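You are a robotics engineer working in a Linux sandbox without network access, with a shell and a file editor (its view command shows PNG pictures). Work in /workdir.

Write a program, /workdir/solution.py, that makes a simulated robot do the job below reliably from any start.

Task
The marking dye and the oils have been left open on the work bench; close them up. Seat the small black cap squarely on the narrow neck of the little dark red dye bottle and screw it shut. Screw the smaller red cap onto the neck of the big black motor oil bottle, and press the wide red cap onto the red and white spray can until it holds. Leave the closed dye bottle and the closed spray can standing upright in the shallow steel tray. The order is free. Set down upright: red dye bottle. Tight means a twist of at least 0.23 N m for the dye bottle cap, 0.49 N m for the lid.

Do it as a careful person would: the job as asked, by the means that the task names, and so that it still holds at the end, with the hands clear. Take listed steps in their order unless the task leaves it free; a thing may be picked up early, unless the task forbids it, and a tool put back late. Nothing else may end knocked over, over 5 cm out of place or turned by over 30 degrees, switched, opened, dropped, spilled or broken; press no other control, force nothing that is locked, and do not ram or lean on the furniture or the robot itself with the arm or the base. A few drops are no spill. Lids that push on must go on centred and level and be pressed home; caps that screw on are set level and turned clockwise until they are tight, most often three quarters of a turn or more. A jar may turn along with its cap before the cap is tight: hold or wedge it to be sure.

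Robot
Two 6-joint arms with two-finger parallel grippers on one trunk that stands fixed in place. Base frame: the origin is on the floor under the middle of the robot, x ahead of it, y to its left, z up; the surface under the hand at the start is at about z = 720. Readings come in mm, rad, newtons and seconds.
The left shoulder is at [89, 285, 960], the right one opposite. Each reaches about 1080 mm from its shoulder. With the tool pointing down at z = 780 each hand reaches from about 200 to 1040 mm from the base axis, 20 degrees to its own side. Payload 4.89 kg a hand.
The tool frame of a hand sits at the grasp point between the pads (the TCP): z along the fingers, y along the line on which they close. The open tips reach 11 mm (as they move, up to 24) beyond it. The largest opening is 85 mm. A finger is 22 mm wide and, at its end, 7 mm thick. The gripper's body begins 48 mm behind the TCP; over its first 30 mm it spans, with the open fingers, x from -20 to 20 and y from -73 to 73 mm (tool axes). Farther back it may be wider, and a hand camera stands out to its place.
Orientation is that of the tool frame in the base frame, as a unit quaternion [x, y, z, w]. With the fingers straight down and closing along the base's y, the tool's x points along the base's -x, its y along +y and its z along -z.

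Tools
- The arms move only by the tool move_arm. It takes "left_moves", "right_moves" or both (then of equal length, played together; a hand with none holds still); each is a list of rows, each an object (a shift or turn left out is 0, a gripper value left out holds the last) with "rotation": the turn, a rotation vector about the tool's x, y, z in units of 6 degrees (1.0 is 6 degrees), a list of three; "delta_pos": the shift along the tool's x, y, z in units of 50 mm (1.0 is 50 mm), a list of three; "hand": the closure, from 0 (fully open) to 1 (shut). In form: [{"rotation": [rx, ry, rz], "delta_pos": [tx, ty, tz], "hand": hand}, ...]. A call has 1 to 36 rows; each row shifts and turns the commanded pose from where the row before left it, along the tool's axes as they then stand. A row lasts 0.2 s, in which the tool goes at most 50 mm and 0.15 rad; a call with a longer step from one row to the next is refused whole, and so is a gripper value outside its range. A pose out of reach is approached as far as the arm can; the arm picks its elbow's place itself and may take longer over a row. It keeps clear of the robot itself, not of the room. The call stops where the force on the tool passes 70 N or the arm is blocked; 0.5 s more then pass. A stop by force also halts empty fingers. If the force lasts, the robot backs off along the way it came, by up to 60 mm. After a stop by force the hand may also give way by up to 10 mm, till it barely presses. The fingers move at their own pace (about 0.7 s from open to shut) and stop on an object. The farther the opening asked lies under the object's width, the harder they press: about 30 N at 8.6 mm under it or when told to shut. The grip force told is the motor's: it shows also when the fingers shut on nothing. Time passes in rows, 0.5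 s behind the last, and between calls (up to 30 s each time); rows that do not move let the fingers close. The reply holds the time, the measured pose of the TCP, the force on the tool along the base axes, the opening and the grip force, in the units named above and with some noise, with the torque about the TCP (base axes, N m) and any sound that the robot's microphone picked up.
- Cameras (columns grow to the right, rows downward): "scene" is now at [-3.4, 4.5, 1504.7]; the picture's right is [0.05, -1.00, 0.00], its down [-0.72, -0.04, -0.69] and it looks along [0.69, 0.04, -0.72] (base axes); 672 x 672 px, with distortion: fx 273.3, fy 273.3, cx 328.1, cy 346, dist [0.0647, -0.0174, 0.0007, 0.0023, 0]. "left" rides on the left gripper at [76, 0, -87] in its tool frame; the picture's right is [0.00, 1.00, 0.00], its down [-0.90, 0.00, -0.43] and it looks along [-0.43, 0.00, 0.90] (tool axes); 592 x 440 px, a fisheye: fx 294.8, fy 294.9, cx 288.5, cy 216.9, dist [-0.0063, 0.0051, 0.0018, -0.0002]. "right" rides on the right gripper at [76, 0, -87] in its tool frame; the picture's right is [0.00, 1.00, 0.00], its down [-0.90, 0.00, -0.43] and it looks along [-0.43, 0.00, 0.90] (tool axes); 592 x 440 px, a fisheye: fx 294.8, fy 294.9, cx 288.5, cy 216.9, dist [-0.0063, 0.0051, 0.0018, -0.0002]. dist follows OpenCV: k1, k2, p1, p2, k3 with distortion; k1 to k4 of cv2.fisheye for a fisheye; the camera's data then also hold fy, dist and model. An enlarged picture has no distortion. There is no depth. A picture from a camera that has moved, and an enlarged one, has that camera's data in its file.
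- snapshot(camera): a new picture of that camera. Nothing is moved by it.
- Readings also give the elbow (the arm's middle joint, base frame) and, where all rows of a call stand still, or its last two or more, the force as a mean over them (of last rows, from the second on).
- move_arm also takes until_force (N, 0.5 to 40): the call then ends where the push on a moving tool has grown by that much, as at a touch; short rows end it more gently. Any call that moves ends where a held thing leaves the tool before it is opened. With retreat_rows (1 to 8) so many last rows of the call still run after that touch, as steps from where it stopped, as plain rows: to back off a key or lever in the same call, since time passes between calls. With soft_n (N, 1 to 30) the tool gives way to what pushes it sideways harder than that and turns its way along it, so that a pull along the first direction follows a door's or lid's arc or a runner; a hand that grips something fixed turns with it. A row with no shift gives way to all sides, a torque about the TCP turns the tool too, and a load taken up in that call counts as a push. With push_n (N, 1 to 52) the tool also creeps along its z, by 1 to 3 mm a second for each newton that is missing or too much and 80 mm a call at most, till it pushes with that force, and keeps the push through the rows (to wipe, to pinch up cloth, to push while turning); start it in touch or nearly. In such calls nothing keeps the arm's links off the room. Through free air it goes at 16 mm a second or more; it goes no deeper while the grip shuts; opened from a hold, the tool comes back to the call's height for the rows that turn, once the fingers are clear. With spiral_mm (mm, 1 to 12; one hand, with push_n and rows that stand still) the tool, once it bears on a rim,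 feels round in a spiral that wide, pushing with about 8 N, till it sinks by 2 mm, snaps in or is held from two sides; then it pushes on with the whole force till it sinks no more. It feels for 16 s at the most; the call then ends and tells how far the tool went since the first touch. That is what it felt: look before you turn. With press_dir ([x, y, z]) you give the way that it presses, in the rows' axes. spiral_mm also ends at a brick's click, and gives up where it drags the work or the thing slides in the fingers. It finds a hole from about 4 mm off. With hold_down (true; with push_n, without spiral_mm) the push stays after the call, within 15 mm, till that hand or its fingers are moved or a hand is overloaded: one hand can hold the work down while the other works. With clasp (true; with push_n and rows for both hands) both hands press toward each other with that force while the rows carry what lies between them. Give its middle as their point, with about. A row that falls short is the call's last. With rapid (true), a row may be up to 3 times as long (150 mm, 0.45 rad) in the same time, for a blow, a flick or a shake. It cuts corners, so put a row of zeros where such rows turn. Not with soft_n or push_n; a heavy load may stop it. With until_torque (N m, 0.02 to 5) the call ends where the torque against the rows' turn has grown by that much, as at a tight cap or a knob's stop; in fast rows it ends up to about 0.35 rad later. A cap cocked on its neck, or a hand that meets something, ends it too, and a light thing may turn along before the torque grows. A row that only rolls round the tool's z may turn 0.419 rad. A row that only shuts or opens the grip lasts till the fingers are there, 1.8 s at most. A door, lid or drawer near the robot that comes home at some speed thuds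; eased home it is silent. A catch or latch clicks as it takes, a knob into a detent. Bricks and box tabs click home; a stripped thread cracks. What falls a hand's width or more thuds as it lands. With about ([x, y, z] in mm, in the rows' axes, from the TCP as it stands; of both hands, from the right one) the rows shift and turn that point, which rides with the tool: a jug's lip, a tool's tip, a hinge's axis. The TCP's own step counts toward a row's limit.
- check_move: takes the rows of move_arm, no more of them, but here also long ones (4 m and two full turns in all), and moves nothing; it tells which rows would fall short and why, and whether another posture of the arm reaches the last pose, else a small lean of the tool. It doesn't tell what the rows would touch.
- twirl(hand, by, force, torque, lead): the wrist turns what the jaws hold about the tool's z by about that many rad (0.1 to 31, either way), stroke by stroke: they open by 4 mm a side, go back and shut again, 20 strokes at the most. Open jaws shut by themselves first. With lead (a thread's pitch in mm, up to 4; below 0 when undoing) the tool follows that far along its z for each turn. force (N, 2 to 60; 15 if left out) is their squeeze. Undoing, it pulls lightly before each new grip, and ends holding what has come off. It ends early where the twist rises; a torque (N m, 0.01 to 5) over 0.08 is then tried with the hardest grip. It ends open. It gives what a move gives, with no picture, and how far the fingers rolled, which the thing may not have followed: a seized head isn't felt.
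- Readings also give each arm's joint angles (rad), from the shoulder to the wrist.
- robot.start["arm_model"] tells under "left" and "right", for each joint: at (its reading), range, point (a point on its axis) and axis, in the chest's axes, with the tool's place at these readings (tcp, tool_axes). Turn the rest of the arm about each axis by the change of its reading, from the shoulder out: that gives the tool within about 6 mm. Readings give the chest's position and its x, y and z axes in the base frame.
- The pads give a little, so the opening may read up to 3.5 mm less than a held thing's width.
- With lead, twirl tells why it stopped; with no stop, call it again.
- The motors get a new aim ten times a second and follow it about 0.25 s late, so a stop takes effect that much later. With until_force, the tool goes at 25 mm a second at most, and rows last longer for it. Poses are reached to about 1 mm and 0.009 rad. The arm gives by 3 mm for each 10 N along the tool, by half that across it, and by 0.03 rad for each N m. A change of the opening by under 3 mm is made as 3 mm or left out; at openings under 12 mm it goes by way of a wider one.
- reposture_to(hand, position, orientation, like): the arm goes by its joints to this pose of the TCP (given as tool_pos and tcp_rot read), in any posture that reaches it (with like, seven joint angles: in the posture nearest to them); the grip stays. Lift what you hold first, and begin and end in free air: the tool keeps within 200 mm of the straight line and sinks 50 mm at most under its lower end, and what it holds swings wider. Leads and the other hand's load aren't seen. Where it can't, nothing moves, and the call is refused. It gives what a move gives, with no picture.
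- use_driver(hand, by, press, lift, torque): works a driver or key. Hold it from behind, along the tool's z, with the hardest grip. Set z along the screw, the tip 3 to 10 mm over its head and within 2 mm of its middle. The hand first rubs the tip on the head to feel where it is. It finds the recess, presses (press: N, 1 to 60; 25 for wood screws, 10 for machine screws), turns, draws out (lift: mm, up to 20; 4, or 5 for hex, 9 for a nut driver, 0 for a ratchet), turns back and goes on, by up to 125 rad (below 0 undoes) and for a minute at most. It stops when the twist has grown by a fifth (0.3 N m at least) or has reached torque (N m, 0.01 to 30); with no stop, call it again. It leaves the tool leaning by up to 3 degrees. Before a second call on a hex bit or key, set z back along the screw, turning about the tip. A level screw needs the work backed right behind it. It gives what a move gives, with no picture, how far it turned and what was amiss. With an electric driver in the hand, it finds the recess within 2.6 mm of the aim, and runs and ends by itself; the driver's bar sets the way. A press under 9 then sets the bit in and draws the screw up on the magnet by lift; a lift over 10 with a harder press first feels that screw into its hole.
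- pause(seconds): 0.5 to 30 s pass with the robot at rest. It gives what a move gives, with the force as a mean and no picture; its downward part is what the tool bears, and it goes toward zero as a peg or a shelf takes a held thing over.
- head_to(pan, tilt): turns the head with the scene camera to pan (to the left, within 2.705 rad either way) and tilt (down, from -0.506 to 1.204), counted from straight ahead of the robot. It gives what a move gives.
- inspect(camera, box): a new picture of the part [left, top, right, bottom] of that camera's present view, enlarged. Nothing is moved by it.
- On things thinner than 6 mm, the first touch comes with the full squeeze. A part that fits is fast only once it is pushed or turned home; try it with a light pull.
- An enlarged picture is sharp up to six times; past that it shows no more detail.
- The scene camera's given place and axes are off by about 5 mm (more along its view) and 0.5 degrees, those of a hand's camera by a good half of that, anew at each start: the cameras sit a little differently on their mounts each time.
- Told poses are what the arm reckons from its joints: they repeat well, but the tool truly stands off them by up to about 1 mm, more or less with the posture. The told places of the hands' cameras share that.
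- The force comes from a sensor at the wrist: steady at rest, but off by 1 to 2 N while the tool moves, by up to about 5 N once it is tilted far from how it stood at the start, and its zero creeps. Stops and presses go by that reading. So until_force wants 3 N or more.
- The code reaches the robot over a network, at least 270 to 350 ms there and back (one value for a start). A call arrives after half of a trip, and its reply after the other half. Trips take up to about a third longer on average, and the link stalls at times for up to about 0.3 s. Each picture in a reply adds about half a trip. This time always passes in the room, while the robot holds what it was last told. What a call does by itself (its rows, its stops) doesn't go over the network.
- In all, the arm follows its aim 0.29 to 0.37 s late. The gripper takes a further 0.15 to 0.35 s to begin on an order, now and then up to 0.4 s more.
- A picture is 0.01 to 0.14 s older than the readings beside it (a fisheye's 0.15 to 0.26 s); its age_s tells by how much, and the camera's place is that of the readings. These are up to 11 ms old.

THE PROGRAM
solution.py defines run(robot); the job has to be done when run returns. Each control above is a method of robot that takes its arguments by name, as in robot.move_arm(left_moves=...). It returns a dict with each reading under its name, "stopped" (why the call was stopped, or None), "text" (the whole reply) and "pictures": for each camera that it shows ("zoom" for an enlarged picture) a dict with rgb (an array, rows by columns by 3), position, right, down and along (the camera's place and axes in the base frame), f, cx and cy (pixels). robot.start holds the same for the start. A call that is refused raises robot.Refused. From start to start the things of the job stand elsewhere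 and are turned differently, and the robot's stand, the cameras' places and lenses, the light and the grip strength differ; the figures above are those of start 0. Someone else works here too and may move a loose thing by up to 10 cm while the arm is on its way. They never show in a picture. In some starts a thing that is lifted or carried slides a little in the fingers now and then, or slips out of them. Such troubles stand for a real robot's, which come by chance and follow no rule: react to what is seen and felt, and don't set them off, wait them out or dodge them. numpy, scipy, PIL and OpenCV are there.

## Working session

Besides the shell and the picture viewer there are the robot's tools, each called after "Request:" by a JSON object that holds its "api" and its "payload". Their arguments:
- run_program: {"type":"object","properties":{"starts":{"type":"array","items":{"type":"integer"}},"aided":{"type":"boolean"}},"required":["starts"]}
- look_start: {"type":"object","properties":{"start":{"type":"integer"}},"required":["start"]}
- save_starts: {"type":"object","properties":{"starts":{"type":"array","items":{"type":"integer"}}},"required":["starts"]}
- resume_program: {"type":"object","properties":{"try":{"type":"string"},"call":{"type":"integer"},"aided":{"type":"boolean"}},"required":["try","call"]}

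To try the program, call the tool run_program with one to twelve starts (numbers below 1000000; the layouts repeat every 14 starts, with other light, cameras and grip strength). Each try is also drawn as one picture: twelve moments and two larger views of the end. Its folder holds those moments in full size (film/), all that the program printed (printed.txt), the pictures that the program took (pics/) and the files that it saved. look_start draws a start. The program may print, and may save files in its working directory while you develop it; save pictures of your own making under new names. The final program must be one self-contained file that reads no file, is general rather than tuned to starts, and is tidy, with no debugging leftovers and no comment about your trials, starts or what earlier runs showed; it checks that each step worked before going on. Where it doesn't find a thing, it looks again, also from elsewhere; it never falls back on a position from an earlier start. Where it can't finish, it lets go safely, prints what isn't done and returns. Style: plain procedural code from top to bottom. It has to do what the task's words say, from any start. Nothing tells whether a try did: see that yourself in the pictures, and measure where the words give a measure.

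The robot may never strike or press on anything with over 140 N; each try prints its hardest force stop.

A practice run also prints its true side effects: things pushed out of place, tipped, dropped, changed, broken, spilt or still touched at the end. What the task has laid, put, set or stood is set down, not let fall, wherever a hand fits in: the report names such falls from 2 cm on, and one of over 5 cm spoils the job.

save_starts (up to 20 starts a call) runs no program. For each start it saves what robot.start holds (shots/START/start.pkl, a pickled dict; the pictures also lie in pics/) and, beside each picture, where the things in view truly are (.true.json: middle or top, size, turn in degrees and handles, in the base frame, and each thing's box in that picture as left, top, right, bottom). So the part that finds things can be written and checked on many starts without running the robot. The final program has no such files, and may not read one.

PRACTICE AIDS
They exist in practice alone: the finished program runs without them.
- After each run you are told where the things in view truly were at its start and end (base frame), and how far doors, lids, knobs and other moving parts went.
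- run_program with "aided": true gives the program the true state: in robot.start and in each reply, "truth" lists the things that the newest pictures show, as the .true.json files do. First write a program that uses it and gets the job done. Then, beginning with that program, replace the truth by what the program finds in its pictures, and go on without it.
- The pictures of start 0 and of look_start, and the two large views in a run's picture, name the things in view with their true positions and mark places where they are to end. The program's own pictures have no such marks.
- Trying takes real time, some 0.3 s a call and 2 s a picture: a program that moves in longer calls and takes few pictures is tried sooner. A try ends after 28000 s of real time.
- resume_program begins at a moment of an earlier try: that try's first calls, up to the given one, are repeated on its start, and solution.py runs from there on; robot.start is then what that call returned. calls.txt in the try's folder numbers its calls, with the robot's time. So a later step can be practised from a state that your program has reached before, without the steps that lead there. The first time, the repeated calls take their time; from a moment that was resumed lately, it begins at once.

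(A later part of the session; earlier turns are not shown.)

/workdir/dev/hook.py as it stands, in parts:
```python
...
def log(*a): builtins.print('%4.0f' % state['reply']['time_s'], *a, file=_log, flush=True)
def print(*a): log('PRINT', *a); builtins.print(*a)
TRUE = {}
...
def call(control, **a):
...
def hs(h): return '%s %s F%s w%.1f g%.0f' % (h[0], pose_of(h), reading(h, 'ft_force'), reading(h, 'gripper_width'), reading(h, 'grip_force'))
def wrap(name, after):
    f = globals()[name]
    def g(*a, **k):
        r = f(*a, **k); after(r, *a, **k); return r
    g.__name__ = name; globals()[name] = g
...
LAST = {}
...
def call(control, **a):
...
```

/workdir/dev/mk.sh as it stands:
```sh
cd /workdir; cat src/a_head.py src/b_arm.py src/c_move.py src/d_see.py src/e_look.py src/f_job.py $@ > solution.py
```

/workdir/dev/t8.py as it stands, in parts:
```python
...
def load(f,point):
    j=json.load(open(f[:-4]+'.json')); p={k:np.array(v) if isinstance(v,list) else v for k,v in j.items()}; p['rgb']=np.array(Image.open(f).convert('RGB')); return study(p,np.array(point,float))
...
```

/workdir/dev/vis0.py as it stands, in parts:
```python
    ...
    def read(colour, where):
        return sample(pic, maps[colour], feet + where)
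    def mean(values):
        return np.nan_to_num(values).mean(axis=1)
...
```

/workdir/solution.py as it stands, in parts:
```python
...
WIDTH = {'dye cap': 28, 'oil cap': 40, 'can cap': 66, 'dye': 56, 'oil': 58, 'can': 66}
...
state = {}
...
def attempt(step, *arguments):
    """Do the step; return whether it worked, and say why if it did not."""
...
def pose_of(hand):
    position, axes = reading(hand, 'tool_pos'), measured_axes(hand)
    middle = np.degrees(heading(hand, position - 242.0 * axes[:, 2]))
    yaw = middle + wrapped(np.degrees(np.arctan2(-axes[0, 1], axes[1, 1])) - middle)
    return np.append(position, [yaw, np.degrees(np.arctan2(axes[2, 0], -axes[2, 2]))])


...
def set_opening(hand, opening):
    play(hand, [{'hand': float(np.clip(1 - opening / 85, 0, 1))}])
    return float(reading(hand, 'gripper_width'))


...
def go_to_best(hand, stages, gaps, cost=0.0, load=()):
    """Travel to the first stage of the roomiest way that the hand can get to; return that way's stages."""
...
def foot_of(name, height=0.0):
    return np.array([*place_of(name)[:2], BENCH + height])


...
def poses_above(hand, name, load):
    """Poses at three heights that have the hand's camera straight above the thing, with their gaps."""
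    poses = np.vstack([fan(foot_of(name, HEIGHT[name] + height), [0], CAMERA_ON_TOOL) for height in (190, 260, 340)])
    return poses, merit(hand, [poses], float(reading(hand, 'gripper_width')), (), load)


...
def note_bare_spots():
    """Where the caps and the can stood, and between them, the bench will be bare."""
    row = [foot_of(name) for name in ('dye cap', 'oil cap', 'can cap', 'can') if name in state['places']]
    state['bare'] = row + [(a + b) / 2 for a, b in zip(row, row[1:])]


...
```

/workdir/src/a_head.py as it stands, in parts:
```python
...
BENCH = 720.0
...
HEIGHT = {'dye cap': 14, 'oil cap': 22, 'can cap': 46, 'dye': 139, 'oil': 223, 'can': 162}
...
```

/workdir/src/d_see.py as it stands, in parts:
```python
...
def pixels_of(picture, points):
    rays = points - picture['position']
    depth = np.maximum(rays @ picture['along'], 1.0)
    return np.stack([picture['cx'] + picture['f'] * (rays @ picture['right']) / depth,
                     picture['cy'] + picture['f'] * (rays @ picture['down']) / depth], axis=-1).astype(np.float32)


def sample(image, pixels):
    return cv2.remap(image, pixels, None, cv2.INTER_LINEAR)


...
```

```bash
cd /workdir && cat > dev/e8.py <<'E'


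# ---- dev experiment: turn each cap over twice, then let each fall once on its way
PICS = []
_zoom = zoom
def zoom(camera, point, spread):
    p = _zoom(camera, point, spread); state['pic'] = p; return p
def keep(label, cap):
    p = state['pic']; PICS.append((label, cap, {k: p[k] for k in ('rgb', 'position', 'right', 'down', 'along', 'f', 'cx', 'cy')}, state['places'].get(cap, np.zeros(3)).copy(), TRUE.get(cap)))
    pickle.dump(PICS, open('p.pkl', 'wb'))
wrap('centre_of_rings', lambda r, p, look, place: 'cap' in look and (state['places'].update({look: r}), keep('nadir', look)))
wrap('confirm', lambda r, h, n: 'cap' in n and keep('confirm', n))
wrap('let_go', lambda r, h, o, then: log('let go', {k: (t['centre'], t['tilt']) for k, t in TRUE.items() if 'cap' in k and np.linalg.norm(np.subtract(t['centre'][:2], pose_of(h)[:2])) < 60}))
DROP = {}
_play = play
def play(hand, rows, **options):
    held = state['held'] and state['held'][1]['name']
    if held in DROP and len(rows) > 4 and not options:
        if DROP[held] < len(rows) - 1:
            k = DROP.pop(held); rows = rows[:k + 5]; rows[k] = dict(rows[k], hand=max(0, 1 - (WIDTH[held] + 8) / 85))
            _play(hand, rows); call('pause', seconds=3.0); set_opening(hand, 0); log('FAULT drop', held, k, hs(hand), TRUE[held]['centre'], TRUE[held]['tilt'])
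            return 'dropped'
        DROP[held] -= len(rows) - 1
    return _play(hand, rows, **options)
def run(robot):
    state.update(robot=robot, reply=robot.start, places={}, bare=[], held=None)
    state.update(closed=set(), stowed=set(), fallen=set())
    call('head_to', pan=0.0, tilt=0.95)
    state['lenses'] = {**robot.start['pictures'], 'scene': call('snapshot', camera='scene')['pictures']['scene']}
    attempt(survey); note_bare_spots()
    rng = np.random.default_rng(int(abs(robot.start['left_tool_pos'][0]) * 10))
    for cap in ('can cap', 'oil cap', 'dye cap'):
        for k in range(2):
            ok = attempt(turn_over, cap); attempt(recover); call('snapshot', camera='scene'); log('TURNED', cap, ok, TRUE[cap]['centre'], TRUE[cap]['tilt'])
            if not ok: break
    for vessel in ('can', 'oil', 'dye'):
        cap = vessel + ' cap'; DROP[cap] = int(rng.integers(2, 40))
        attempt(put_cap_on, vessel); attempt(recover); call('snapshot', camera='scene'); t = TRUE[cap]; log('LANDED', cap, t['centre'], t['tilt'], t['yaw'])
        if 715 < t['centre'][2] < 780 and t['centre'][0] < 700:
            state['places'][cap] = np.array([*t['centre'][:2], 0.0]); keep('scene', cap)
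            def peek():
                hand = 'left' if t['centre'][1] > 0 else 'right'; poses, gaps = poses_above(hand, cap, ())
                go_to_best(hand, [poses], gaps, 0.05 * poses[:, 2]); zoom(hand, foot_of(cap, 20), 0.42); keep('landed', cap)
            attempt(peek); attempt(recover)
E
sh dev/mk.sh dev/hook.py dev/e8.py; python -c "import ast;ast.parse(open('solution.py').read())"
```

```text
(no output)
```

Request:
{"api": "run_program", "payload": {"starts": [130,131,132,133,134,135,136,137,138,139,140,141], "aided": true}}

```text
start 130: the program ran to its end; ended at 1214 s after 539 calls; force stops 0; side effects: oil bottle/cap was dropped, not set down; lubricant/cap was dropped, not set down; picture: runs/038_start130/film.png
truly, at the start (base frame, mm): marking dye bottle middle [380.0, 252.0, 789.0], turned 131.0 degrees; steel parts tray middle [863.0, 234.0, 731.0], turned 1.0 degrees; motor oil bottle middle [377.0, -145.0, 831.0], turned 96.0 degrees; penetrating oil can middle [410.0, -267.0, 801.0], turned 86.0 degrees; bench scale middle [574.0, 190.0, 729.0], turned -90.0 degrees; bench scale tare button middle [488.0, 135.0, 739.0], slid to -0.0 (shut 0.0, open 2.0); worn dressing stone middle [865.0, 525.0, 1059.0], turned -65.0 degrees; wire brush middle [599.0, 15.0, 740.0], turned 0.0 degrees; long tee wrench middle [853.0, 454.0, 790.0], turned -104.0 degrees; steel tee bracket middle [615.0, -330.0, 757.0], turned -86.0 degrees
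truly, at the end (base frame, mm): marking dye bottle middle [380.0, 252.0, 789.0], turned 131.0 degrees; steel parts tray middle [863.0, 234.0, 731.0], turned 1.0 degrees; motor oil bottle middle [377.0, -145.0, 831.0], turned 96.0 degrees; penetrating oil can middle [410.0, -267.0, 801.0], turned 86.0 degrees; steel tee bracket middle [615.0, -330.0, 757.0], turned -86.0 degrees
truly, parts that move: bench scale tare button slides from 0 (shut) to 2 (open) mm: -0 at the start, -0 to -0 on the way, -0 at the end
put_cap_on: the right hand was stopped: dropped
put_cap_on: the left hand was stopped: dropped
put_cap_on: the left hand was stopped: dropped

start 131: the program ran to its end; ended at 997 s after 470 calls; force stops 0; side effects: red flask/cap on the floor; lubricant/cap was dropped, not set down; red flask/cap was dropped, not set down; oil bottle/cap was dropped, not set down; picture: runs/038_start131/film.png
truly, at the start (base frame, mm): marking dye bottle middle [352.0, 244.0, 789.0], turned 35.0 degrees; steel parts tray middle [847.0, 251.0, 731.0], turned -81.0 degrees; motor oil bottle middle [428.0, 49.0, 831.0], turned 75.0 degrees; penetrating oil can middle [422.0, -363.0, 801.0], turned -84.0 degrees; worn dressing stone middle [815.0, 575.0, 1059.0], turned -65.0 degrees; bench scale middle [608.0, 240.0, 729.0], turned -90.0 degrees; bench scale tare button middle [522.0, 185.0, 739.0], slid to -0.0 (shut 0.0, open 2.0); long tee wrench middle [803.0, 504.0, 790.0], turned -104.0 degrees; worn dressing stone middle [830.0, 650.0, 1055.0], turned -100.0 degrees; middle tee wrench middle [880.0, 494.0, 805.0], turned -52.0 degrees; worn dressing stone middle [915.0, 605.0, 1057.0], turned -55.0 degrees; grease tin lid middle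 [815.0, 662.0, 926.0], turned -90.0 degrees; wire brush middle [633.0, 65.0, 740.0], turned 0.0 degrees; steel tee bracket middle [565.0, -280.0, 757.0], turned -86.0 degrees; short tee wrench middle [949.0, 498.0, 828.0], turned -28.0 degrees; grease tin middle [815.0, 662.0, 867.0], turned -90.0 degrees
truly, at the end (base frame, mm): marking dye bottle middle [352.0, 244.0, 789.0], turned 35.0 degrees; steel parts tray middle [847.0, 251.0, 731.0], turned -81.0 degrees; motor oil bottle middle [428.0, 49.0, 831.0], turned 75.0 degrees; penetrating oil can middle [422.0, -363.0, 801.0], turned -84.0 degrees; steel tee bracket middle [565.0, -280.0, 757.0], turned -86.0 degrees
truly, parts that move: bench scale tare button slides from 0 (shut) to 2 (open) mm: -0 at the start, -0 to -0 on the way, -0 at the end; drive wheel turns from 0 (shut) to 360 (open) degrees: 0 at the start, 0 to 0 on the way, 0 at the end; torch trigger slides from 0 (shut) to 5 (open) mm: -0 at the start, -0 to -0 on the way, -0 at the end
turn_over: the left hand has no room
put_cap_on: the right hand was stopped: dropped
put_cap_on: the left hand was stopped: dropped
put_cap_on: the left hand was stopped: dropped

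start 132: the program ran to its end; ended at 1115 s after 529 calls; force stops 0; side effects: none; picture: runs/038_start132/film.png
truly, at the start (base frame, mm): marking dye bottle middle [268.0, 288.0, 789.0], turned -84.0 degrees; steel parts tray middle [827.0, 184.0, 731.0], turned -86.0 degrees; motor oil bottle middle [320.0, 57.0, 831.0], turned 64.0 degrees; penetrating oil can middle [380.0, -105.0, 801.0], turned 109.0 degrees; worn dressing stone middle [815.0, 575.0, 1059.0], turned -65.0 degrees; bench scale middle [530.0, 240.0, 729.0], turned -90.0 degrees; worn dressing stone middle [830.0, 650.0, 1055.0], turned -100.0 degrees; long tee wrench middle [803.0, 504.0, 790.0], turned -104.0 degrees; grease tin lid middle [815.0, 662.0, 926.0], turned -90.0 degrees; middle tee wrench middle [880.0, 494.0, 805.0], turned -52.0 degrees; bench scale tare button middle [444.0, 185.0, 739.0], slid to -0.0 (shut 0.0, open 2.0); worn dressing stone middle [915.0, 605.0, 1057.0], turned -55.0 degrees; pliers middle [572.0, -23.0, 728.0], turned 5.0 degrees; wire brush middle [555.0, 65.0, 740.0], turned 0.0 degrees; grease tin middle [815.0, 662.0, 867.0], turned -90.0 degrees; short tee wrench middle [948.0, 498.0, 828.0], turned -28.0 degrees
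truly, at the end (base frame, mm): marking dye bottle middle [268.0, 288.0, 789.0], turned -84.0 degrees; steel parts tray middle [827.0, 184.0, 731.0], turned -86.0 degrees; motor oil bottle middle [319.0, 57.0, 831.0], turned 64.0 degrees; penetrating oil can middle [380.0, -105.0, 801.0], turned 109.0 degrees; dye bottle cap middle [267.0, 288.0, 866.0], turned -60.0 degrees; steel tee bracket middle [565.0, -280.0, 757.0], turned -86.0 degrees
truly, parts that move: bench scale tare button slides from 0 (shut) to 2 (open) mm: -0 at the start, -0 to -0 on the way, -0 at the end; torch trigger slides from 0 (shut) to 5 (open) mm: -0 at the start, -0 to -0 on the way, -0 at the end; drive wheel turns from 0 (shut) to 360 (open) degrees: 0 at the start, 0 to 0 on the way, 0 at the end; bench grinder start button slides from 0 (shut) to 5 (open) mm: -0 at the start, -0 to -0 on the way, -0 at the end
turn_over: the dye cap was missed
put_cap_on: the right hand was stopped: dropped
put_cap_on: the left hand was stopped: dropped

start 133: the program ran to its end; ended at 1197 s after 554 calls; force stops 0; side effects: oil bottle/cap was dropped, not set down; red flask/cap was dropped, not set down; picture: runs/038_start133/film.png
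truly, at the start (base frame, mm): marking dye bottle middle [264.0, 204.0, 789.0], turned -90.0 degrees; steel parts tray middle [878.0, 250.0, 731.0], turned 92.0 degrees; motor oil bottle middle [455.0, -84.0, 831.0], turned 128.0 degrees; penetrating oil can middle [383.0, -218.0, 801.0], turned 12.0 degrees; steel tee bracket middle [615.0, -280.0, 757.0], turned -86.0 degrees; steel base plate middle [745.0, -285.0, 736.0], turned -93.0 degrees; bench scale tare button middle [562.0, 185.0, 739.0], slid to -0.0 (shut 0.0, open 2.0); steel pipe foot middle [740.0, -150.0, 759.0], turned -90.0 degrees; earth magnet middle [748.0, -426.0, 755.0], turned -115.0 degrees; bench scale middle [648.0, 240.0, 729.0], turned -90.0 degrees
truly, at the end (base frame, mm): marking dye bottle middle [264.0, 204.0, 789.0], turned -90.0 degrees; steel parts tray middle [878.0, 250.0, 731.0], turned 92.0 degrees; motor oil bottle middle [455.0, -84.0, 831.0], turned 128.0 degrees; penetrating oil can middle [383.0, -218.0, 801.0], turned 12.0 degrees; steel tee bracket middle [615.0, -280.0, 757.0], turned -86.0 degrees
truly, parts that move: bench scale tare button slides from 0 (shut) to 2 (open) mm: -0 at the start, -0 to -0 on the way, -0 at the end
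put_cap_on: the right hand was stopped: dropped
put_cap_on: the right hand was stopped: dropped
put_cap_on: the left hand was stopped: dropped

start 134: the program ran to its end; ended at 789 s after 377 calls; force stops 0; side effects: oil bottle/cap was dropped, not set down; lubricant/cap was dropped, not set down; picture: runs/038_start134/film.png
truly, at the start (base frame, mm): marking dye bottle middle [312.0, 133.0, 789.0], turned 2.0 degrees; steel parts tray middle [831.0, 167.0, 731.0], turned -99.0 degrees; motor oil bottle middle [388.0, -51.0, 831.0], turned 26.0 degrees; penetrating oil can middle [310.0, -222.0, 801.0], turned 74.0 degrees; bench scale middle [526.0, 240.0, 729.0], turned -90.0 degrees; bench scale tare button middle [440.0, 185.0, 739.0], slid to -0.0 (shut 0.0, open 2.0); steel tee bracket middle [565.0, -280.0, 757.0], turned -86.0 degrees; wire brush middle [551.0, 65.0, 740.0], turned 0.0 degrees; steel pipe foot middle [690.0, -150.0, 759.0], turned -90.0 degrees; pliers middle [568.0, -23.0, 728.0], turned 5.0 degrees; steel base plate middle [695.0, -285.0, 736.0], turned -93.0 degrees
truly, at the end (base frame, mm): marking dye bottle middle [312.0, 133.0, 789.0], turned 2.0 degrees; steel parts tray middle [831.0, 167.0, 731.0], turned -99.0 degrees; motor oil bottle middle [388.0, -51.0, 831.0], turned 26.0 degrees; penetrating oil can middle [310.0, -222.0, 801.0], turned 74.0 degrees; lid middle [354.0, -381.0, 752.0], turned -62.0 degrees; steel tee bracket middle [565.0, -280.0, 757.0], turned -86.0 degrees
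truly, parts that move: bench scale tare button slides from 0 (shut) to 2 (open) mm: -0 at the start, -0 to -0 on the way, -0 at the end; torch trigger slides from 0 (shut) to 5 (open) mm: -0 at the start, -0 to -0 on the way, -0 at the end; drive wheel turns from 0 (shut) to 360 (open) degrees: 0 at the start, 0 to 0 on the way, 0 at the end; bench grinder start button slides from 0 (shut) to 5 (open) mm: -0 at the start, -0 to -0 on the way, -0 at the end; bench grinder stop button slides from 0 (shut) to 5 (open) mm: -0 at the start, -0 to -0 on the way, -0 at the end
turn_over: the left hand has no room
turn_over: the right hand was stopped: stopped in row 9 (right hand): the held thing left the tool; the commanded pose is now the measured one
put_cap_on: the right hand was stopped: dropped
put_cap_on: the right hand was stopped: dropped
put_cap_on: the dye cap is not where it was

start 135: the program ran to its end; ended at 1155 s after 523 calls; force stops 0; side effects: oil bottle/cap was dropped, not set down; red flask/cap was dropped, not set down; lubricant/cap was dropped, not set down; picture: runs/038_start135/film.png
truly, at the start (base frame, mm): marking dye bottle middle [388.0, 215.0, 789.0], turned -12.0 degrees; steel parts tray middle [844.0, 160.0, 731.0], turned -94.0 degrees; motor oil bottle middle [412.0, -117.0, 831.0], turned 82.0 degrees; penetrating oil can middle [228.0, -239.0, 801.0], turned -36.0 degrees; steel tee bracket middle [565.0, -330.0, 757.0], turned -86.0 degrees; steel pipe foot middle [690.0, -200.0, 759.0], turned -90.0 degrees; pliers middle [631.0, -73.0, 728.0], turned 5.0 degrees; steel base plate middle [695.0, -335.0, 736.0], turned -93.0 degrees; bench scale tare button middle [503.0, 135.0, 739.0],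 slid to -0.0 (shut 0.0, open 2.0); lid middle [289.0, -140.0, 743.0], turned -90.0 degrees; bench scale middle [589.0, 190.0, 729.0], turned -90.0 degrees; wire brush middle [614.0, 15.0, 740.0], turned 0.0 degrees; worn dressing stone middle [815.0, 525.0, 1059.0], turned -65.0 degrees
truly, at the end (base frame, mm): marking dye bottle middle [388.0, 215.0, 789.0], turned -12.0 degrees; steel parts tray middle [844.0, 160.0, 731.0], turned -94.0 degrees; motor oil bottle middle [412.0, -117.0, 831.0], turned 82.0 degrees; penetrating oil can middle [228.0, -239.0, 801.0], turned -36.0 degrees; steel tee bracket middle [565.0, -330.0, 757.0], turned -86.0 degrees; worn dressing stone middle [815.0, 525.0, 1059.0], turned -65.0 degrees
truly, parts that move: bench scale tare button slides from 0 (shut) to 2 (open) mm: -0 at the start, -0 to -0 on the way, -0 at the end; torch trigger slides from 0 (shut) to 5 (open) mm: -0 at the start, -0 to -0 on the way, -0 at the end; drive wheel turns from 0 (shut) to 360 (open) degrees: 0 at the start, 0 to 0 on the way, 0 at the end; bench grinder start button slides from 0 (shut) to 5 (open) mm: -0 at the start, -0 to -0 on the way, -0 at the end
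turn_over: the right hand was stopped: stopped in row 9 (right hand): the held thing left the tool; the commanded pose is now the measured one
put_cap_on: the right hand was stopped: dropped
put_cap_on: the right hand was stopped: dropped
put_cap_on: the left hand was stopped: dropped

start 136: the program ran to its end; ended at 978 s after 462 calls; force stops 0; side effects: lubricant/cap was dropped, not set down; red flask/cap was dropped, not set down; picture: runs/038_start136/film.png
truly, at the start (base frame, mm): marking dye bottle middle [293.0, 159.0, 789.0], turned -167.0 degrees; steel parts tray middle [830.0, 156.0, 731.0], turned -179.0 degrees; motor oil bottle middle [349.0, -44.0, 831.0], turned 87.0 degrees; penetrating oil can middle [415.0, -371.0, 801.0], turned 88.0 degrees; steel tee bracket middle [565.0, -380.0, 757.0], turned -86.0 degrees; steel pipe foot middle [690.0, -250.0, 759.0], turned -90.0 degrees; steel base plate middle [695.0, -385.0, 736.0], turned -93.0 degrees; pliers middle [636.0, -123.0, 728.0], turned 5.0 degrees; lid middle [294.0, -190.0, 743.0], turned -90.0 degrees; bench scale tare button middle [508.0, 85.0, 739.0], slid to -0.0 (shut 0.0, open 2.0); earth magnet middle [698.0, -526.0, 755.0], turned -115.0 degrees; wire brush middle [619.0, -35.0, 740.0], turned 0.0 degrees; bench scale middle [594.0, 140.0, 729.0], turned -90.0 degrees; steel lug middle [810.0, -280.0, 735.0], turned -75.0 degrees
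truly, at the end (base frame, mm): marking dye bottle middle [293.0, 159.0, 789.0], turned -167.0 degrees; steel parts tray middle [830.0, 156.0, 731.0], turned -179.0 degrees; motor oil bottle middle [349.0, -44.0, 831.0], turned 87.0 degrees; penetrating oil can middle [415.0, -371.0, 801.0], turned 88.0 degrees; lid middle [415.0, -371.0, 874.0], turned -90.0 degrees; steel tee bracket middle [565.0, -380.0, 757.0], turned -86.0 degrees; lid middle [349.0, -44.0, 938.0], turned -20.0 degrees; worn dressing stone middle [815.0, 475.0, 1059.0], turned -65.0 degrees
truly, parts that move: bench scale tare button slides from 0 (shut) to 2 (open) mm: -0 at the start, -0 to -0 on the way, -0 at the end; drive wheel turns from 0 (shut) to 360 (open) degrees: 0 at the start, 0 to 0 on the way, 0 at the end
turn_over: the left hand has no room
put_cap_on: the right hand was stopped: dropped
put_cap_on: the left hand was stopped: dropped
put_cap_on: the left hand was stopped: dropped

start 137: the program ran to its end; ended at 1178 s after 562 calls; force stops 0; side effects: red flask/cap was dropped, not set down; oil bottle/cap was dropped, not set down; picture: runs/038_start137/film.png
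truly, at the start (base frame, mm): marking dye bottle middle [464.0, 227.0, 789.0], turned -85.0 degrees; steel parts tray middle [968.0, 115.0, 731.0], turned 165.0 degrees; motor oil bottle middle [449.0, -20.0, 831.0], turned -80.0 degrees; penetrating oil can middle [388.0, -198.0, 801.0], turned -114.0 degrees; lid middle [357.0, -90.0, 743.0], turned -90.0 degrees; steel tee bracket middle [715.0, -280.0, 757.0], turned -86.0 degrees
truly, at the end (base frame, mm): marking dye bottle middle [464.0, 227.0, 789.0], turned -85.0 degrees; steel parts tray middle [968.0, 115.0, 731.0], turned 165.0 degrees; motor oil bottle middle [449.0, -20.0, 831.0], turned -81.0 degrees; penetrating oil can middle [388.0, -198.0, 801.0], turned -114.0 degrees; lid middle [358.0, -395.0, 743.0], turned -95.0 degrees
truly, parts that move: bench scale tare button slides from 0 (shut) to 2 (open) mm: -0 at the start, -0 to -0 on the way, -0 at the end; torch trigger slides from 0 (shut) to 5 (open) mm: -0 at the start, -0 to -0 on the way, -0 at the end
put_cap_on: the right hand was stopped: dropped
put_cap_on: the right hand was stopped: dropped
put_cap_on: the left hand was stopped: dropped

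start 138: the program ran to its end; ended at 1229 s after 551 calls; force stops 0; side effects: lubricant/cap was dropped, not set down; red flask/cap was dropped, not set down; picture: runs/038_start138/film.png
truly, at the start (base frame, mm): marking dye bottle middle [318.0, 268.0, 789.0], turned 28.0 degrees; steel parts tray middle [898.0, 152.0, 731.0], turned 101.0 degrees; motor oil bottle middle [424.0, 53.0, 831.0], turned 144.0 degrees; penetrating oil can middle [413.0, -102.0, 801.0], turned -155.0 degrees; worn dressing stone middle [865.0, 575.0, 1059.0], turned -65.0 degrees; worn dressing stone middle [880.0, 650.0, 1055.0], turned -100.0 degrees; grease tin lid middle [865.0, 662.0, 926.0], turned -90.0 degrees; worn dressing stone middle [965.0, 605.0, 1057.0], turned -55.0 degrees; long tee wrench middle [853.0, 504.0, 790.0], turned -104.0 degrees; bench scale middle [610.0, 286.0, 729.0], turned -90.0 degrees; grease tin middle [865.0, 662.0, 867.0], turned -90.0 degrees; steel tee bracket middle [615.0, -280.0, 757.0], turned -86.0 degrees; steel pipe foot middle [740.0, -150.0, 759.0], turned -90.0 degrees; bench scale tare button middle [524.0, 231.0, 739.0], slid to -0.0 (shut 0.0, open 2.0); pliers middle [652.0, 23.0, 728.0], turned 5.0 degrees; middle tee wrench middle [930.0, 494.0, 805.0], turned -52.0 degrees
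truly, at the end (base frame, mm): marking dye bottle middle [318.0, 268.0, 789.0], turned 28.0 degrees; steel parts tray middle [898.0, 152.0, 731.0], turned 101.0 degrees; motor oil bottle middle [424.0, 53.0, 831.0], turned 144.0 degrees; penetrating oil can middle [413.0, -102.0, 801.0], turned -155.0 degrees; lid middle [386.0, -321.0, 731.0], turned -104.0 degrees; steel tee bracket middle [615.0, -280.0, 757.0], turned -86.0 degrees
truly, parts that move: bench scale tare button slides from 0 (shut) to 2 (open) mm: -0 at the start, -0 to -0 on the way, -0 at the end; torch trigger slides from 0 (shut) to 5 (open) mm: -0 at the start, -0 to -0 on the way, -0 at the end; drive wheel turns from 0 (shut) to 360 (open) degrees: 0 at the start, 0 to 0 on the way, 0 at the end; bench grinder start button slides from 0 (shut) to 5 (open) mm: -0 at the start, -0 to -0 on the way, -0 at the end
put_cap_on: the right hand was stopped: dropped
put_cap_on: the left hand was stopped: dropped
put_cap_on: the left hand was stopped: dropped

start 139: the program ran to its end; ended at 1227 s after 554 calls; force stops 0; side effects: oil bottle/cap was dropped, not set down; lubricant/cap was dropped, not set down; picture: runs/038_start139/film.png
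truly, at the start (base frame, mm): marking dye bottle middle [263.0, 187.0, 789.0], turned -9.0 degrees; steel parts tray middle [900.0, 184.0, 731.0], turned -86.0 degrees; motor oil bottle middle [409.0, 84.0, 831.0], turned 102.0 degrees; penetrating oil can middle [466.0, -104.0, 801.0], turned -46.0 degrees; bench scale tare button middle [524.0, 183.0, 739.0], slid to -0.0 (shut 0.0, open 2.0); bench scale middle [610.0, 238.0, 729.0], turned -90.0 degrees; dye bottle cap middle [330.0, 148.0, 727.0], turned -90.0 degrees
truly, at the end (base frame, mm): marking dye bottle middle [263.0, 187.0, 789.0], turned -9.0 degrees; steel parts tray middle [900.0, 184.0, 731.0], turned -86.0 degrees; motor oil bottle middle [409.0, 84.0, 831.0], turned 102.0 degrees; penetrating oil can middle [466.0, -104.0, 801.0], turned -46.0 degrees; steel tee bracket middle [615.0, -330.0, 757.0], turned -86.0 degrees; lid middle [377.0, -278.0, 731.0], turned -19.0 degrees; dye bottle cap middle [350.0, -350.0, 727.0], turned -156.0 degrees
truly, parts that move: bench scale tare button slides from 0 (shut) to 2 (open) mm: -0 at the start, -0 to -0 on the way, -0 at the end; torch trigger slides from 0 (shut) to 5 (open) mm: -0 at the start, -0 to -0 on the way, -0 at the end; drive wheel turns from 0 (shut) to 360 (open) degrees: 0 at the start, 0 to 0 on the way, 0 at the end
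put_cap_on: the right hand was stopped: dropped
put_cap_on: the left hand was stopped: dropped
put_cap_on: the left hand was stopped: dropped

start 140: the program ran to its end; ended at 1207 s after 546 calls; force stops 0; side effects: red flask/cap was dropped, not set down; lubricant/cap was dropped, not set down; picture: runs/038_start140/film.png
truly, at the start (base frame, mm): marking dye bottle middle [514.0, 305.0, 789.0], turned 32.0 degrees; steel parts tray middle [956.0, 210.0, 731.0], turned -88.0 degrees; motor oil bottle middle [594.0, -20.0, 831.0], turned -174.0 degrees; penetrating oil can middle [402.0, -253.0, 801.0], turned 98.0 degrees; lid middle [451.0, -90.0, 743.0], turned -90.0 degrees; steel tee bracket middle [715.0, -280.0, 757.0], turned -86.0 degrees; steel pipe foot middle [840.0, -150.0, 759.0], turned -90.0 degrees; dye bottle cap middle [471.0, 150.0, 727.0], turned -90.0 degrees; pliers middle [793.0, -23.0, 728.0], turned 5.0 degrees; lid middle [441.0, 50.0, 731.0], turned -90.0 degrees; bench scale tare button middle [665.0, 185.0, 739.0], slid to -0.0 (shut 0.0, open 2.0); steel base plate middle [845.0, -285.0, 736.0], turned -93.0 degrees
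truly, at the end (base frame, mm): marking dye bottle middle [514.0, 305.0, 789.0], turned 32.0 degrees; steel parts tray middle [956.0, 210.0, 731.0], turned -88.0 degrees; motor oil bottle middle [594.0, -20.0, 831.0], turned -174.0 degrees; penetrating oil can middle [402.0, -253.0, 801.0], turned 98.0 degrees
truly, parts that move: bench scale tare button slides from 0 (shut) to 2 (open) mm: -0 at the start, -0 to -0 on the way, -0 at the end
put_cap_on: the left hand was stopped: dropped
put_cap_on: the right hand was stopped: dropped
put_cap_on: the left hand was stopped: dropped

start 141: the program ran to its end; ended at 864 s after 402 calls; force stops 0; side effects: red flask/cap was dropped, not set down; lubricant/cap was dropped, not set down; picture: runs/038_start141/film.png
truly, at the start (base frame, mm): marking dye bottle middle [332.0, 238.0, 789.0], turned 5.0 degrees; steel parts tray middle [715.0, 205.0, 731.0], turned -88.0 degrees; motor oil bottle middle [341.0, 72.0, 831.0], turned 103.0 degrees; penetrating oil can middle [358.0, -118.0, 801.0], turned -31.0 degrees; worn dressing stone middle [765.0, 525.0, 1059.0], turned -65.0 degrees; worn dressing stone middle [780.0, 600.0, 1055.0], turned -100.0 degrees; worn dressing stone middle [865.0, 555.0, 1057.0], turned -55.0 degrees; grease tin lid middle [765.0, 612.0, 926.0], turned -90.0 degrees; grease tin middle [765.0, 612.0, 867.0], turned -90.0 degrees; long tee wrench middle [753.0, 454.0, 790.0], turned -104.0 degrees; middle tee wrench middle [830.0, 444.0, 805.0], turned -52.0 degrees; pliers middle [552.0, -28.0, 728.0], turned 5.0 degrees; steel pipe foot middle [640.0, -200.0, 759.0], turned -90.0 degrees; sanding drum middle [945.0, 522.0, 1051.0], turned -90.0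 degrees; wire brush middle [535.0, 60.0, 740.0], turned 0.0 degrees; wad of cotton waste middle [935.0, 520.0, 951.0]
truly, at the end (base frame, mm): marking dye bottle middle [332.0, 238.0, 789.0], turned 5.0 degrees; steel parts tray middle [715.0, 205.0, 731.0], turned -88.0 degrees; motor oil bottle middle [341.0, 72.0, 831.0], turned 103.0 degrees; penetrating oil can middle [358.0, -118.0, 801.0], turned -31.0 degrees; worn dressing stone middle [765.0, 525.0, 1059.0], turned -65.0 degrees; steel tee bracket middle [515.0, -330.0, 757.0], turned -86.0 degrees; worn dressing stone middle [780.0, 600.0, 1055.0], turned -100.0 degrees; lid middle [355.0, -389.0, 731.0], turned -128.0 degrees; earth magnet middle [648.0, -476.0, 755.0], turned -115.0 degrees; steel base plate middle [645.0, -335.0, 736.0], turned -93.0 degrees
truly, parts that move: bench scale tare button slides from 0 (shut) to 2 (open) mm: -0 at the start, -0 to -0 on the way, -0 at the end; torch trigger slides from 0 (shut) to 5 (open) mm: -0 at the start, -0 to -0 on the way, -0 at the end; drive wheel turns from 0 (shut) to 360 (open) degrees: 0 at the start, 0 to 0 on the way, 0 at the end
turn_over: the right hand has no room
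turn_over: the right hand has no room
put_cap_on: the right hand was stopped: dropped
put_cap_on: the left hand was stopped: dropped
put_cap_on: the left hand was stopped: dropped
```

```bash
cd /workdir; for d in runs/038_*; do echo "$(basename $d): $(grep TURNED $d/log.txt | awk '{printf "%s:%s/%s ", $3,substr($5,1,1),$NF}')"; grep "FAULT\|LANDED" $d/log.txt | sed -E 's/F\[.*g[0-9]+//' | cut -c1-130; done
```

```text
038_start130: can:T/180 can:T/0 oil:T/180 oil:T/0 dye:T/180 dye:T/0 
1009 FAULT drop can cap 7 r [ 413.5   26.1 1030.8   -9.7    6. ]  [400.0, 82.0, 743.0] 0
1021 LANDED can cap [400.0, 82.0, 743.0] 0 46.0
1099 FAULT drop oil cap 5 l [ 264.6   -0.7 1030.3   10.2   -0.1]  [480.0, -83.0, 731.0] 180
1112 LANDED oil cap [480.0, -83.0, 731.0] 180 -134.0
1186 FAULT drop dye cap 5 l [274.8  85.5 814.1  10.    0.3]  [273.0, 86.0, 727.0] 0
1199 LANDED dye cap [273.0, 86.0, 727.0] 0 -59.0
038_start131: can:T/180 can:T/0 oil:T/180 oil:T/0 dye:F/0 
 804 FAULT drop can cap 11 r [ 416.4 -235.1 1030.4   50.1   -0. ]  [273.0, -66.0, 743.0] 0
 815 LANDED can cap [273.0, -66.0, 743.0] 0 -81.0
 891 FAULT drop oil cap 5 l [ 295.7   49.5 1030.4   80.     0.1]  [274.0, 77.0, 731.0] 180
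 903 LANDED oil cap [274.0, 77.0, 731.0] 180 -150.0
 986 FAULT drop dye cap 1 l [ 403.8  287.3 1030.    39.7    0.1]  [411.0, 293.0, 944.0] 0
 996 LANDED dye cap [411.0, 293.0, 944.0] 0 -90.0
038_start132: can:T/180 can:T/0 oil:T/180 oil:T/0 dye:F/180 
 898 FAULT drop can cap 2 r [ 298.1 -230.  1000.6   -9.9   -0.1]  [304.0, -234.0, 743.0] 0
 909 LANDED can cap [304.0, -234.0, 743.0] 0 -118.0
1020 LANDED oil cap [319.0, 57.0, 938.0] 0 -55.0
1102 FAULT drop dye cap 8 l [267.5 288.1 974.6 -90.    0.2]  [267.0, 288.0, 866.0] 180
1114 LANDED dye cap [267.0, 288.0, 866.0] 180 -60.0
038_start133: can:T/180 can:T/0 oil:T/180 oil:T/0 dye:T/180 dye:T/0 
 994 FAULT drop can cap 2 r [273.3 -15.2 804.7   0.1  -0.1]  [273.0, -16.0, 743.0] 0
1007 LANDED can cap [273.0, -16.0, 743.0] 0 -102.0
1082 FAULT drop oil cap 8 r [ 462.6  128.9 1033.2   -0.5    0.2]  [445.0, 181.0, 731.0] 0
1094 LANDED oil cap [445.0, 181.0, 731.0] 0 -123.0
1172 FAULT drop dye cap 20 l [341.  204.1 961.   -0.3   0.3]  [332.0, 203.0, 727.0] 0
1183 LANDED dye cap [332.0, 203.0, 727.0] 0 -168.0
038_start134: can:T/180 can:T/0 oil:F/0 dye:F/90 
 625 FAULT drop can cap 8 r [ 363.5 -302.6 1030.5  -50.2   -0. ]  [354.0, -381.0, 752.0] 90
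 636 LANDED can cap [354.0, -381.0, 752.0] 90 -62.0
 710 FAULT drop oil cap 9 r [ 385.6   22.9 1042.5   70.    -0.2]  [304.0, 28.0, 731.0] 0
 721 LANDED oil cap [304.0, 28.0, 731.0] 0 48.0
 775 LANDED dye cap [189.0, 142.0, 734.0] 90 -67.0
038_start135: can:T/180 can:T/0 oil:T/180 oil:F/180 dye:T/180 dye:T/0 
 946 FAULT drop can cap 6 r [ 391.3   21.2 1029.7   39.8   12.5]  [404.0, 60.0, 743.0] 0
 958 LANDED can cap [404.0, 60.0, 743.0] 0 -83.0
1040 FAULT drop oil cap 1 r [ 411.3 -116.5 1023.5  -30.     0.3]  [533.0, -149.0, 743.0] 0
1052 LANDED oil cap [533.0, -149.0, 743.0] 0 73.0
1128 FAULT drop dye cap 3 l [ 309.9  100.3 1003.5   -0.3   -0. ]  [311.0, 102.0, 727.0] 0
1140 LANDED dye cap [311.0, 102.0, 727.0] 0 -122.0
038_start136: can:T/180 can:T/0 oil:T/180 oil:T/0 dye:F/0 
 796 FAULT drop can cap 8 r [ 415.7 -370.8  959.3   10.     0.2]  [415.0, -371.0, 874.0] 0
 807 LANDED can cap [415.0, -371.0, 874.0] 0 -90.0
 875 FAULT drop oil cap 6 l [ 348.6  -43.7 1004.4   50.1   -0.4]  [349.0, -44.0, 938.0] 0
 887 LANDED oil cap [349.0, -44.0, 938.0] 0 -20.0
 952 FAULT drop dye cap 6 l [ 340.9   88.  1029.8  -90.     0.1]  [351.0, 89.0, 727.0] 0
 964 LANDED dye cap [351.0, 89.0, 727.0] 0 -135.0
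038_start137: can:T/180 can:T/0 oil:T/180 oil:T/0 dye:T/180 dye:T/0 
 978 FAULT drop can cap 2 r [ 357.8 -395.1 1000.1  -40.2   -0.3]  [358.0, -395.0, 743.0] 0
 988 LANDED can cap [358.0, -395.0, 743.0] 0 -95.0
1063 FAULT drop oil cap 10 r [ 425.1  -30.  1039.2  -60.     0. ]  [357.0, 37.0, 731.0] 0
1074 LANDED oil cap [357.0, 37.0, 731.0] 0 -83.0
1154 FAULT drop dye cap 21 l [502.5 293.  962.   59.6  -0. ]  [523.0, 278.0, 727.0] 0
1165 LANDED dye cap [523.0, 278.0, 727.0] 0 -74.0
038_start138: can:T/180 can:T/0 oil:T/180 oil:T/0 dye:T/180 dye:T/0 
1025 FAULT drop can cap 6 r [ 411.9 -101.5 1004.4  -20.3   -0.2]  [533.0, 29.0, 743.0] 0
1036 LANDED can cap [533.0, 29.0, 743.0] 0 -168.0
1110 FAULT drop oil cap 5 l [ 400.4 -231.2  930.8   48.1    0.3]  [386.0, -321.0, 731.0] 0
1124 LANDED oil cap [386.0, -321.0, 731.0] 0 -104.0
1200 FAULT drop dye cap 9 l [ 350.   221.  1030.    19.8   -0. ]  [314.0, 151.0, 727.0] 0
1211 LANDED dye cap [314.0, 151.0, 727.0] 0 -104.0
038_start139: can:T/180 can:T/0 oil:T/180 oil:T/0 dye:T/180 dye:T/0 
1030 FAULT drop can cap 19 r [ 541.7 -104.4  986.1   -0.    -0.3]  [569.0, 203.0, 761.0] 180
1042 LANDED can cap [569.0, 203.0, 761.0] 180 85.0
1117 FAULT drop oil cap 7 l [ 391.8 -200.9  994.4   10.     0.1]  [377.0, -278.0, 731.0] 0
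1130 LANDED oil cap [377.0, -278.0, 731.0] 0 -19.0
1200 FAULT drop dye cap 1 l [ 350.5 -239.1  848.    50.1   -0. ]  [350.0, -350.0, 727.0] 0
1215 LANDED dye cap [350.0, -350.0, 727.0] 0 -156.0
038_start140: can:T/180 can:T/0 oil:T/180 oil:T/0 dye:T/180 dye:T/0 
1007 FAULT drop can cap 11 l [ 538.5   20.9 1030.6   20.1   -0.1]  [675.0, 113.0, 743.0] 0
1019 LANDED can cap [675.0, 113.0, 743.0] 0 -90.0
1092 FAULT drop oil cap 3 r [ 444.5   49.4 1002.8   29.5   -0.2]  [441.0, 49.0, 731.0] 0
1104 LANDED oil cap [441.0, 49.0, 731.0] 0 -52.0
1182 FAULT drop dye cap 20 l [572.5 256.1 961.  -40.1   0. ]  [609.0, 291.0, 727.0] 180
1193 LANDED dye cap [609.0, 291.0, 727.0] 180 -149.0
038_start141: can:T/180 can:T/0 oil:F/0 dye:F/0 
 662 FAULT drop can cap 4 r [ 351.4 -284.7 1030.3   -9.9    0.5]  [196.0, -269.0, 743.0] 180
 673 LANDED can cap [196.0, -269.0, 743.0] 180 -100.0
 744 FAULT drop oil cap 1 l [ 360.3 -363.   883.8   41.8    0. ]  [355.0, -389.0, 731.0] 0
 758 LANDED oil cap [355.0, -389.0, 731.0] 0 -128.0
 839 FAULT drop dye cap 18 l [ 379.   143.5 1031.3  -10.    -1.8]  [435.0, -93.0, 727.0] 180
 850 LANDED dye cap [435.0, -93.0, 727.0] 180 -133.0
```

```bash
cd /workdir
cat > dev/t11.py <<'E'
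import pickle,glob,sys
exec(''.join(open(f).read() for f in ('src/a_head.py','src/b_arm.py','src/c_move.py','src/d_see.py')))
from PIL import Image, ImageDraw
prof={}
for f in sorted(glob.glob('runs/038_*/p.pkl')):
    for label,cap,p,place,t in pickle.load(open(f,'rb')):
        if label!='nadir' or t is None: continue
        R=WIDTH[cap]/2; radii=np.arange(0.3,1.2,0.02)[:,None]*R; turn=np.linspace(0,2*np.pi,90,endpoint=False)
        rings=np.stack(np.broadcast_arrays(radii*np.cos(turn),radii*np.sin(turn),BENCH+HEIGHT[cap]),axis=-1)
        v=sample(p['rgb'].astype(np.float32),pixels_of(p,rings+[*place[:2],0.0]))
        prof.setdefault(cap,[]).append((t['tilt'],np.log(np.median(v[...,0],axis=1)+2),p['position'][2]-BENCH-HEIGHT[cap],f[14:17],v))
pickle.dump(prof,open('dev/prof.pkl','wb'))
im=Image.new('RGB',(1500,500),'white'); d=ImageDraw.Draw(im)
for i,cap in enumerate(prof):
    d.text((i*500+10,5),cap,fill='black')
    for x in np.arange(0.3,1.2,0.1): d.line([(i*500+(x-0.3)*540,0),(i*500+(x-0.3)*540,500)],fill='#ddd'); d.text((i*500+(x-0.3)*540,485),'%.1f'%x,fill='black')
    for tilt,v,h,s,_ in prof[cap]:
        d.line([(i*500+k*10.8,200-200*(y-v[:10].mean())) for k,y in enumerate(v)],fill='red' if tilt>90 else 'blue')
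im.save('pics/m.png')
E
python dev/t11.py
```

```text
(no output)
```

View /workdir/pics/m.png

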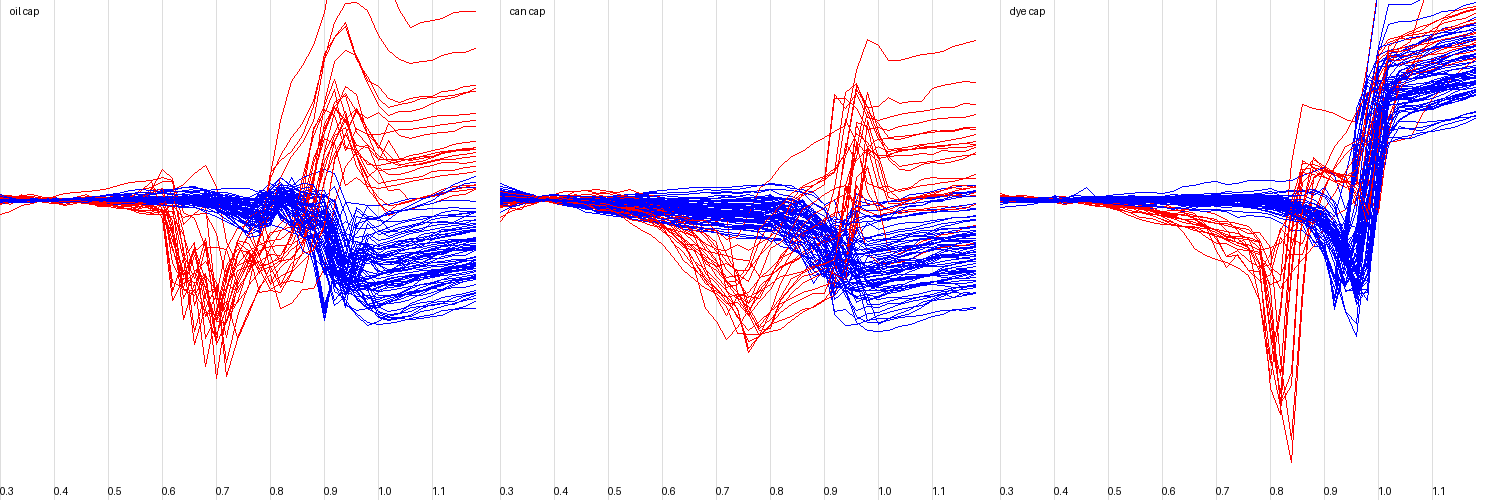

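```bash
cd /workdir && python - <<'E'
import pickle,numpy as np
prof=pickle.load(open('dev/prof.pkl','rb')); r=np.arange(0.3,1.2,0.02)
for inner,outer in (((.69,.83),(.87,.95)),((.69,.81),(.89,.97)),((.69,.83),(.89,.95)),((.67,.81),(.91,.97))):
    print(inner,outer)
    for cap in prof:
        f=lambda v:v[(r>outer[0])&(r<outer[1])].mean()-v[(r>inner[0])&(r<inner[1])].mean()
        up=np.sort([f(v) for t,v,*_ in prof[cap] if t<90]); dn=np.sort([f(v) for t,v,*_ in prof[cap] if t>90])
        print(' ',cap,len(up),up[-4:].round(2),len(dn),dn[:6].round(2))
E
```

```text
(0.69, 0.83) (0.87, 0.95)
  oil cap 70 [-0.04 -0.03  0.01  0.05] 22 [0.4  0.44 0.52 0.53 0.58 0.59]
  can cap 72 [-0.09 -0.08 -0.08 -0.08] 24 [0.11 0.13 0.13 0.14 0.15 0.17]
  dye cap 70 [-0.05 -0.04 -0.01  0.  ] 17 [0.16 0.2  0.32 0.36 0.37 0.39]
(0.69, 0.81) (0.89, 0.97)
  oil cap 70 [-0.09 -0.08 -0.05 -0.02] 22 [0.57 0.58 0.61 0.63 0.68 0.69]
  can cap 72 [-0.08 -0.08 -0.07 -0.07] 24 [0.21 0.23 0.23 0.25 0.28 0.3 ]
  dye cap 70 [-0.04 -0.01 -0.01  0.08] 17 [0.19 0.27 0.28 0.31 0.33 0.34]
(0.69, 0.83) (0.89, 0.95)
  oil cap 70 [-0.05 -0.05  0.01  0.04] 22 [0.49 0.53 0.62 0.62 0.63 0.66]
  can cap 72 [-0.11 -0.1  -0.08 -0.08] 24 [0.13 0.14 0.14 0.16 0.16 0.18]
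  dye cap 70 [-0.07 -0.06 -0.02 -0.01] 17 [0.2  0.24 0.33 0.37 0.41 0.45]
(0.67, 0.81) (0.91, 0.97)
  oil cap 70 [-0.12 -0.08 -0.08 -0.05] 22 [0.6  0.67 0.69 0.71 0.71 0.72]
  can cap 72 [-0.07 -0.07 -0.07 -0.05] 24 [0.18 0.22 0.23 0.27 0.31 0.32]
  dye cap 70 [-0.03 -0.02  0.01  0.12] 17 [0.21 0.25 0.29 0.3  0.31 0.31]
```

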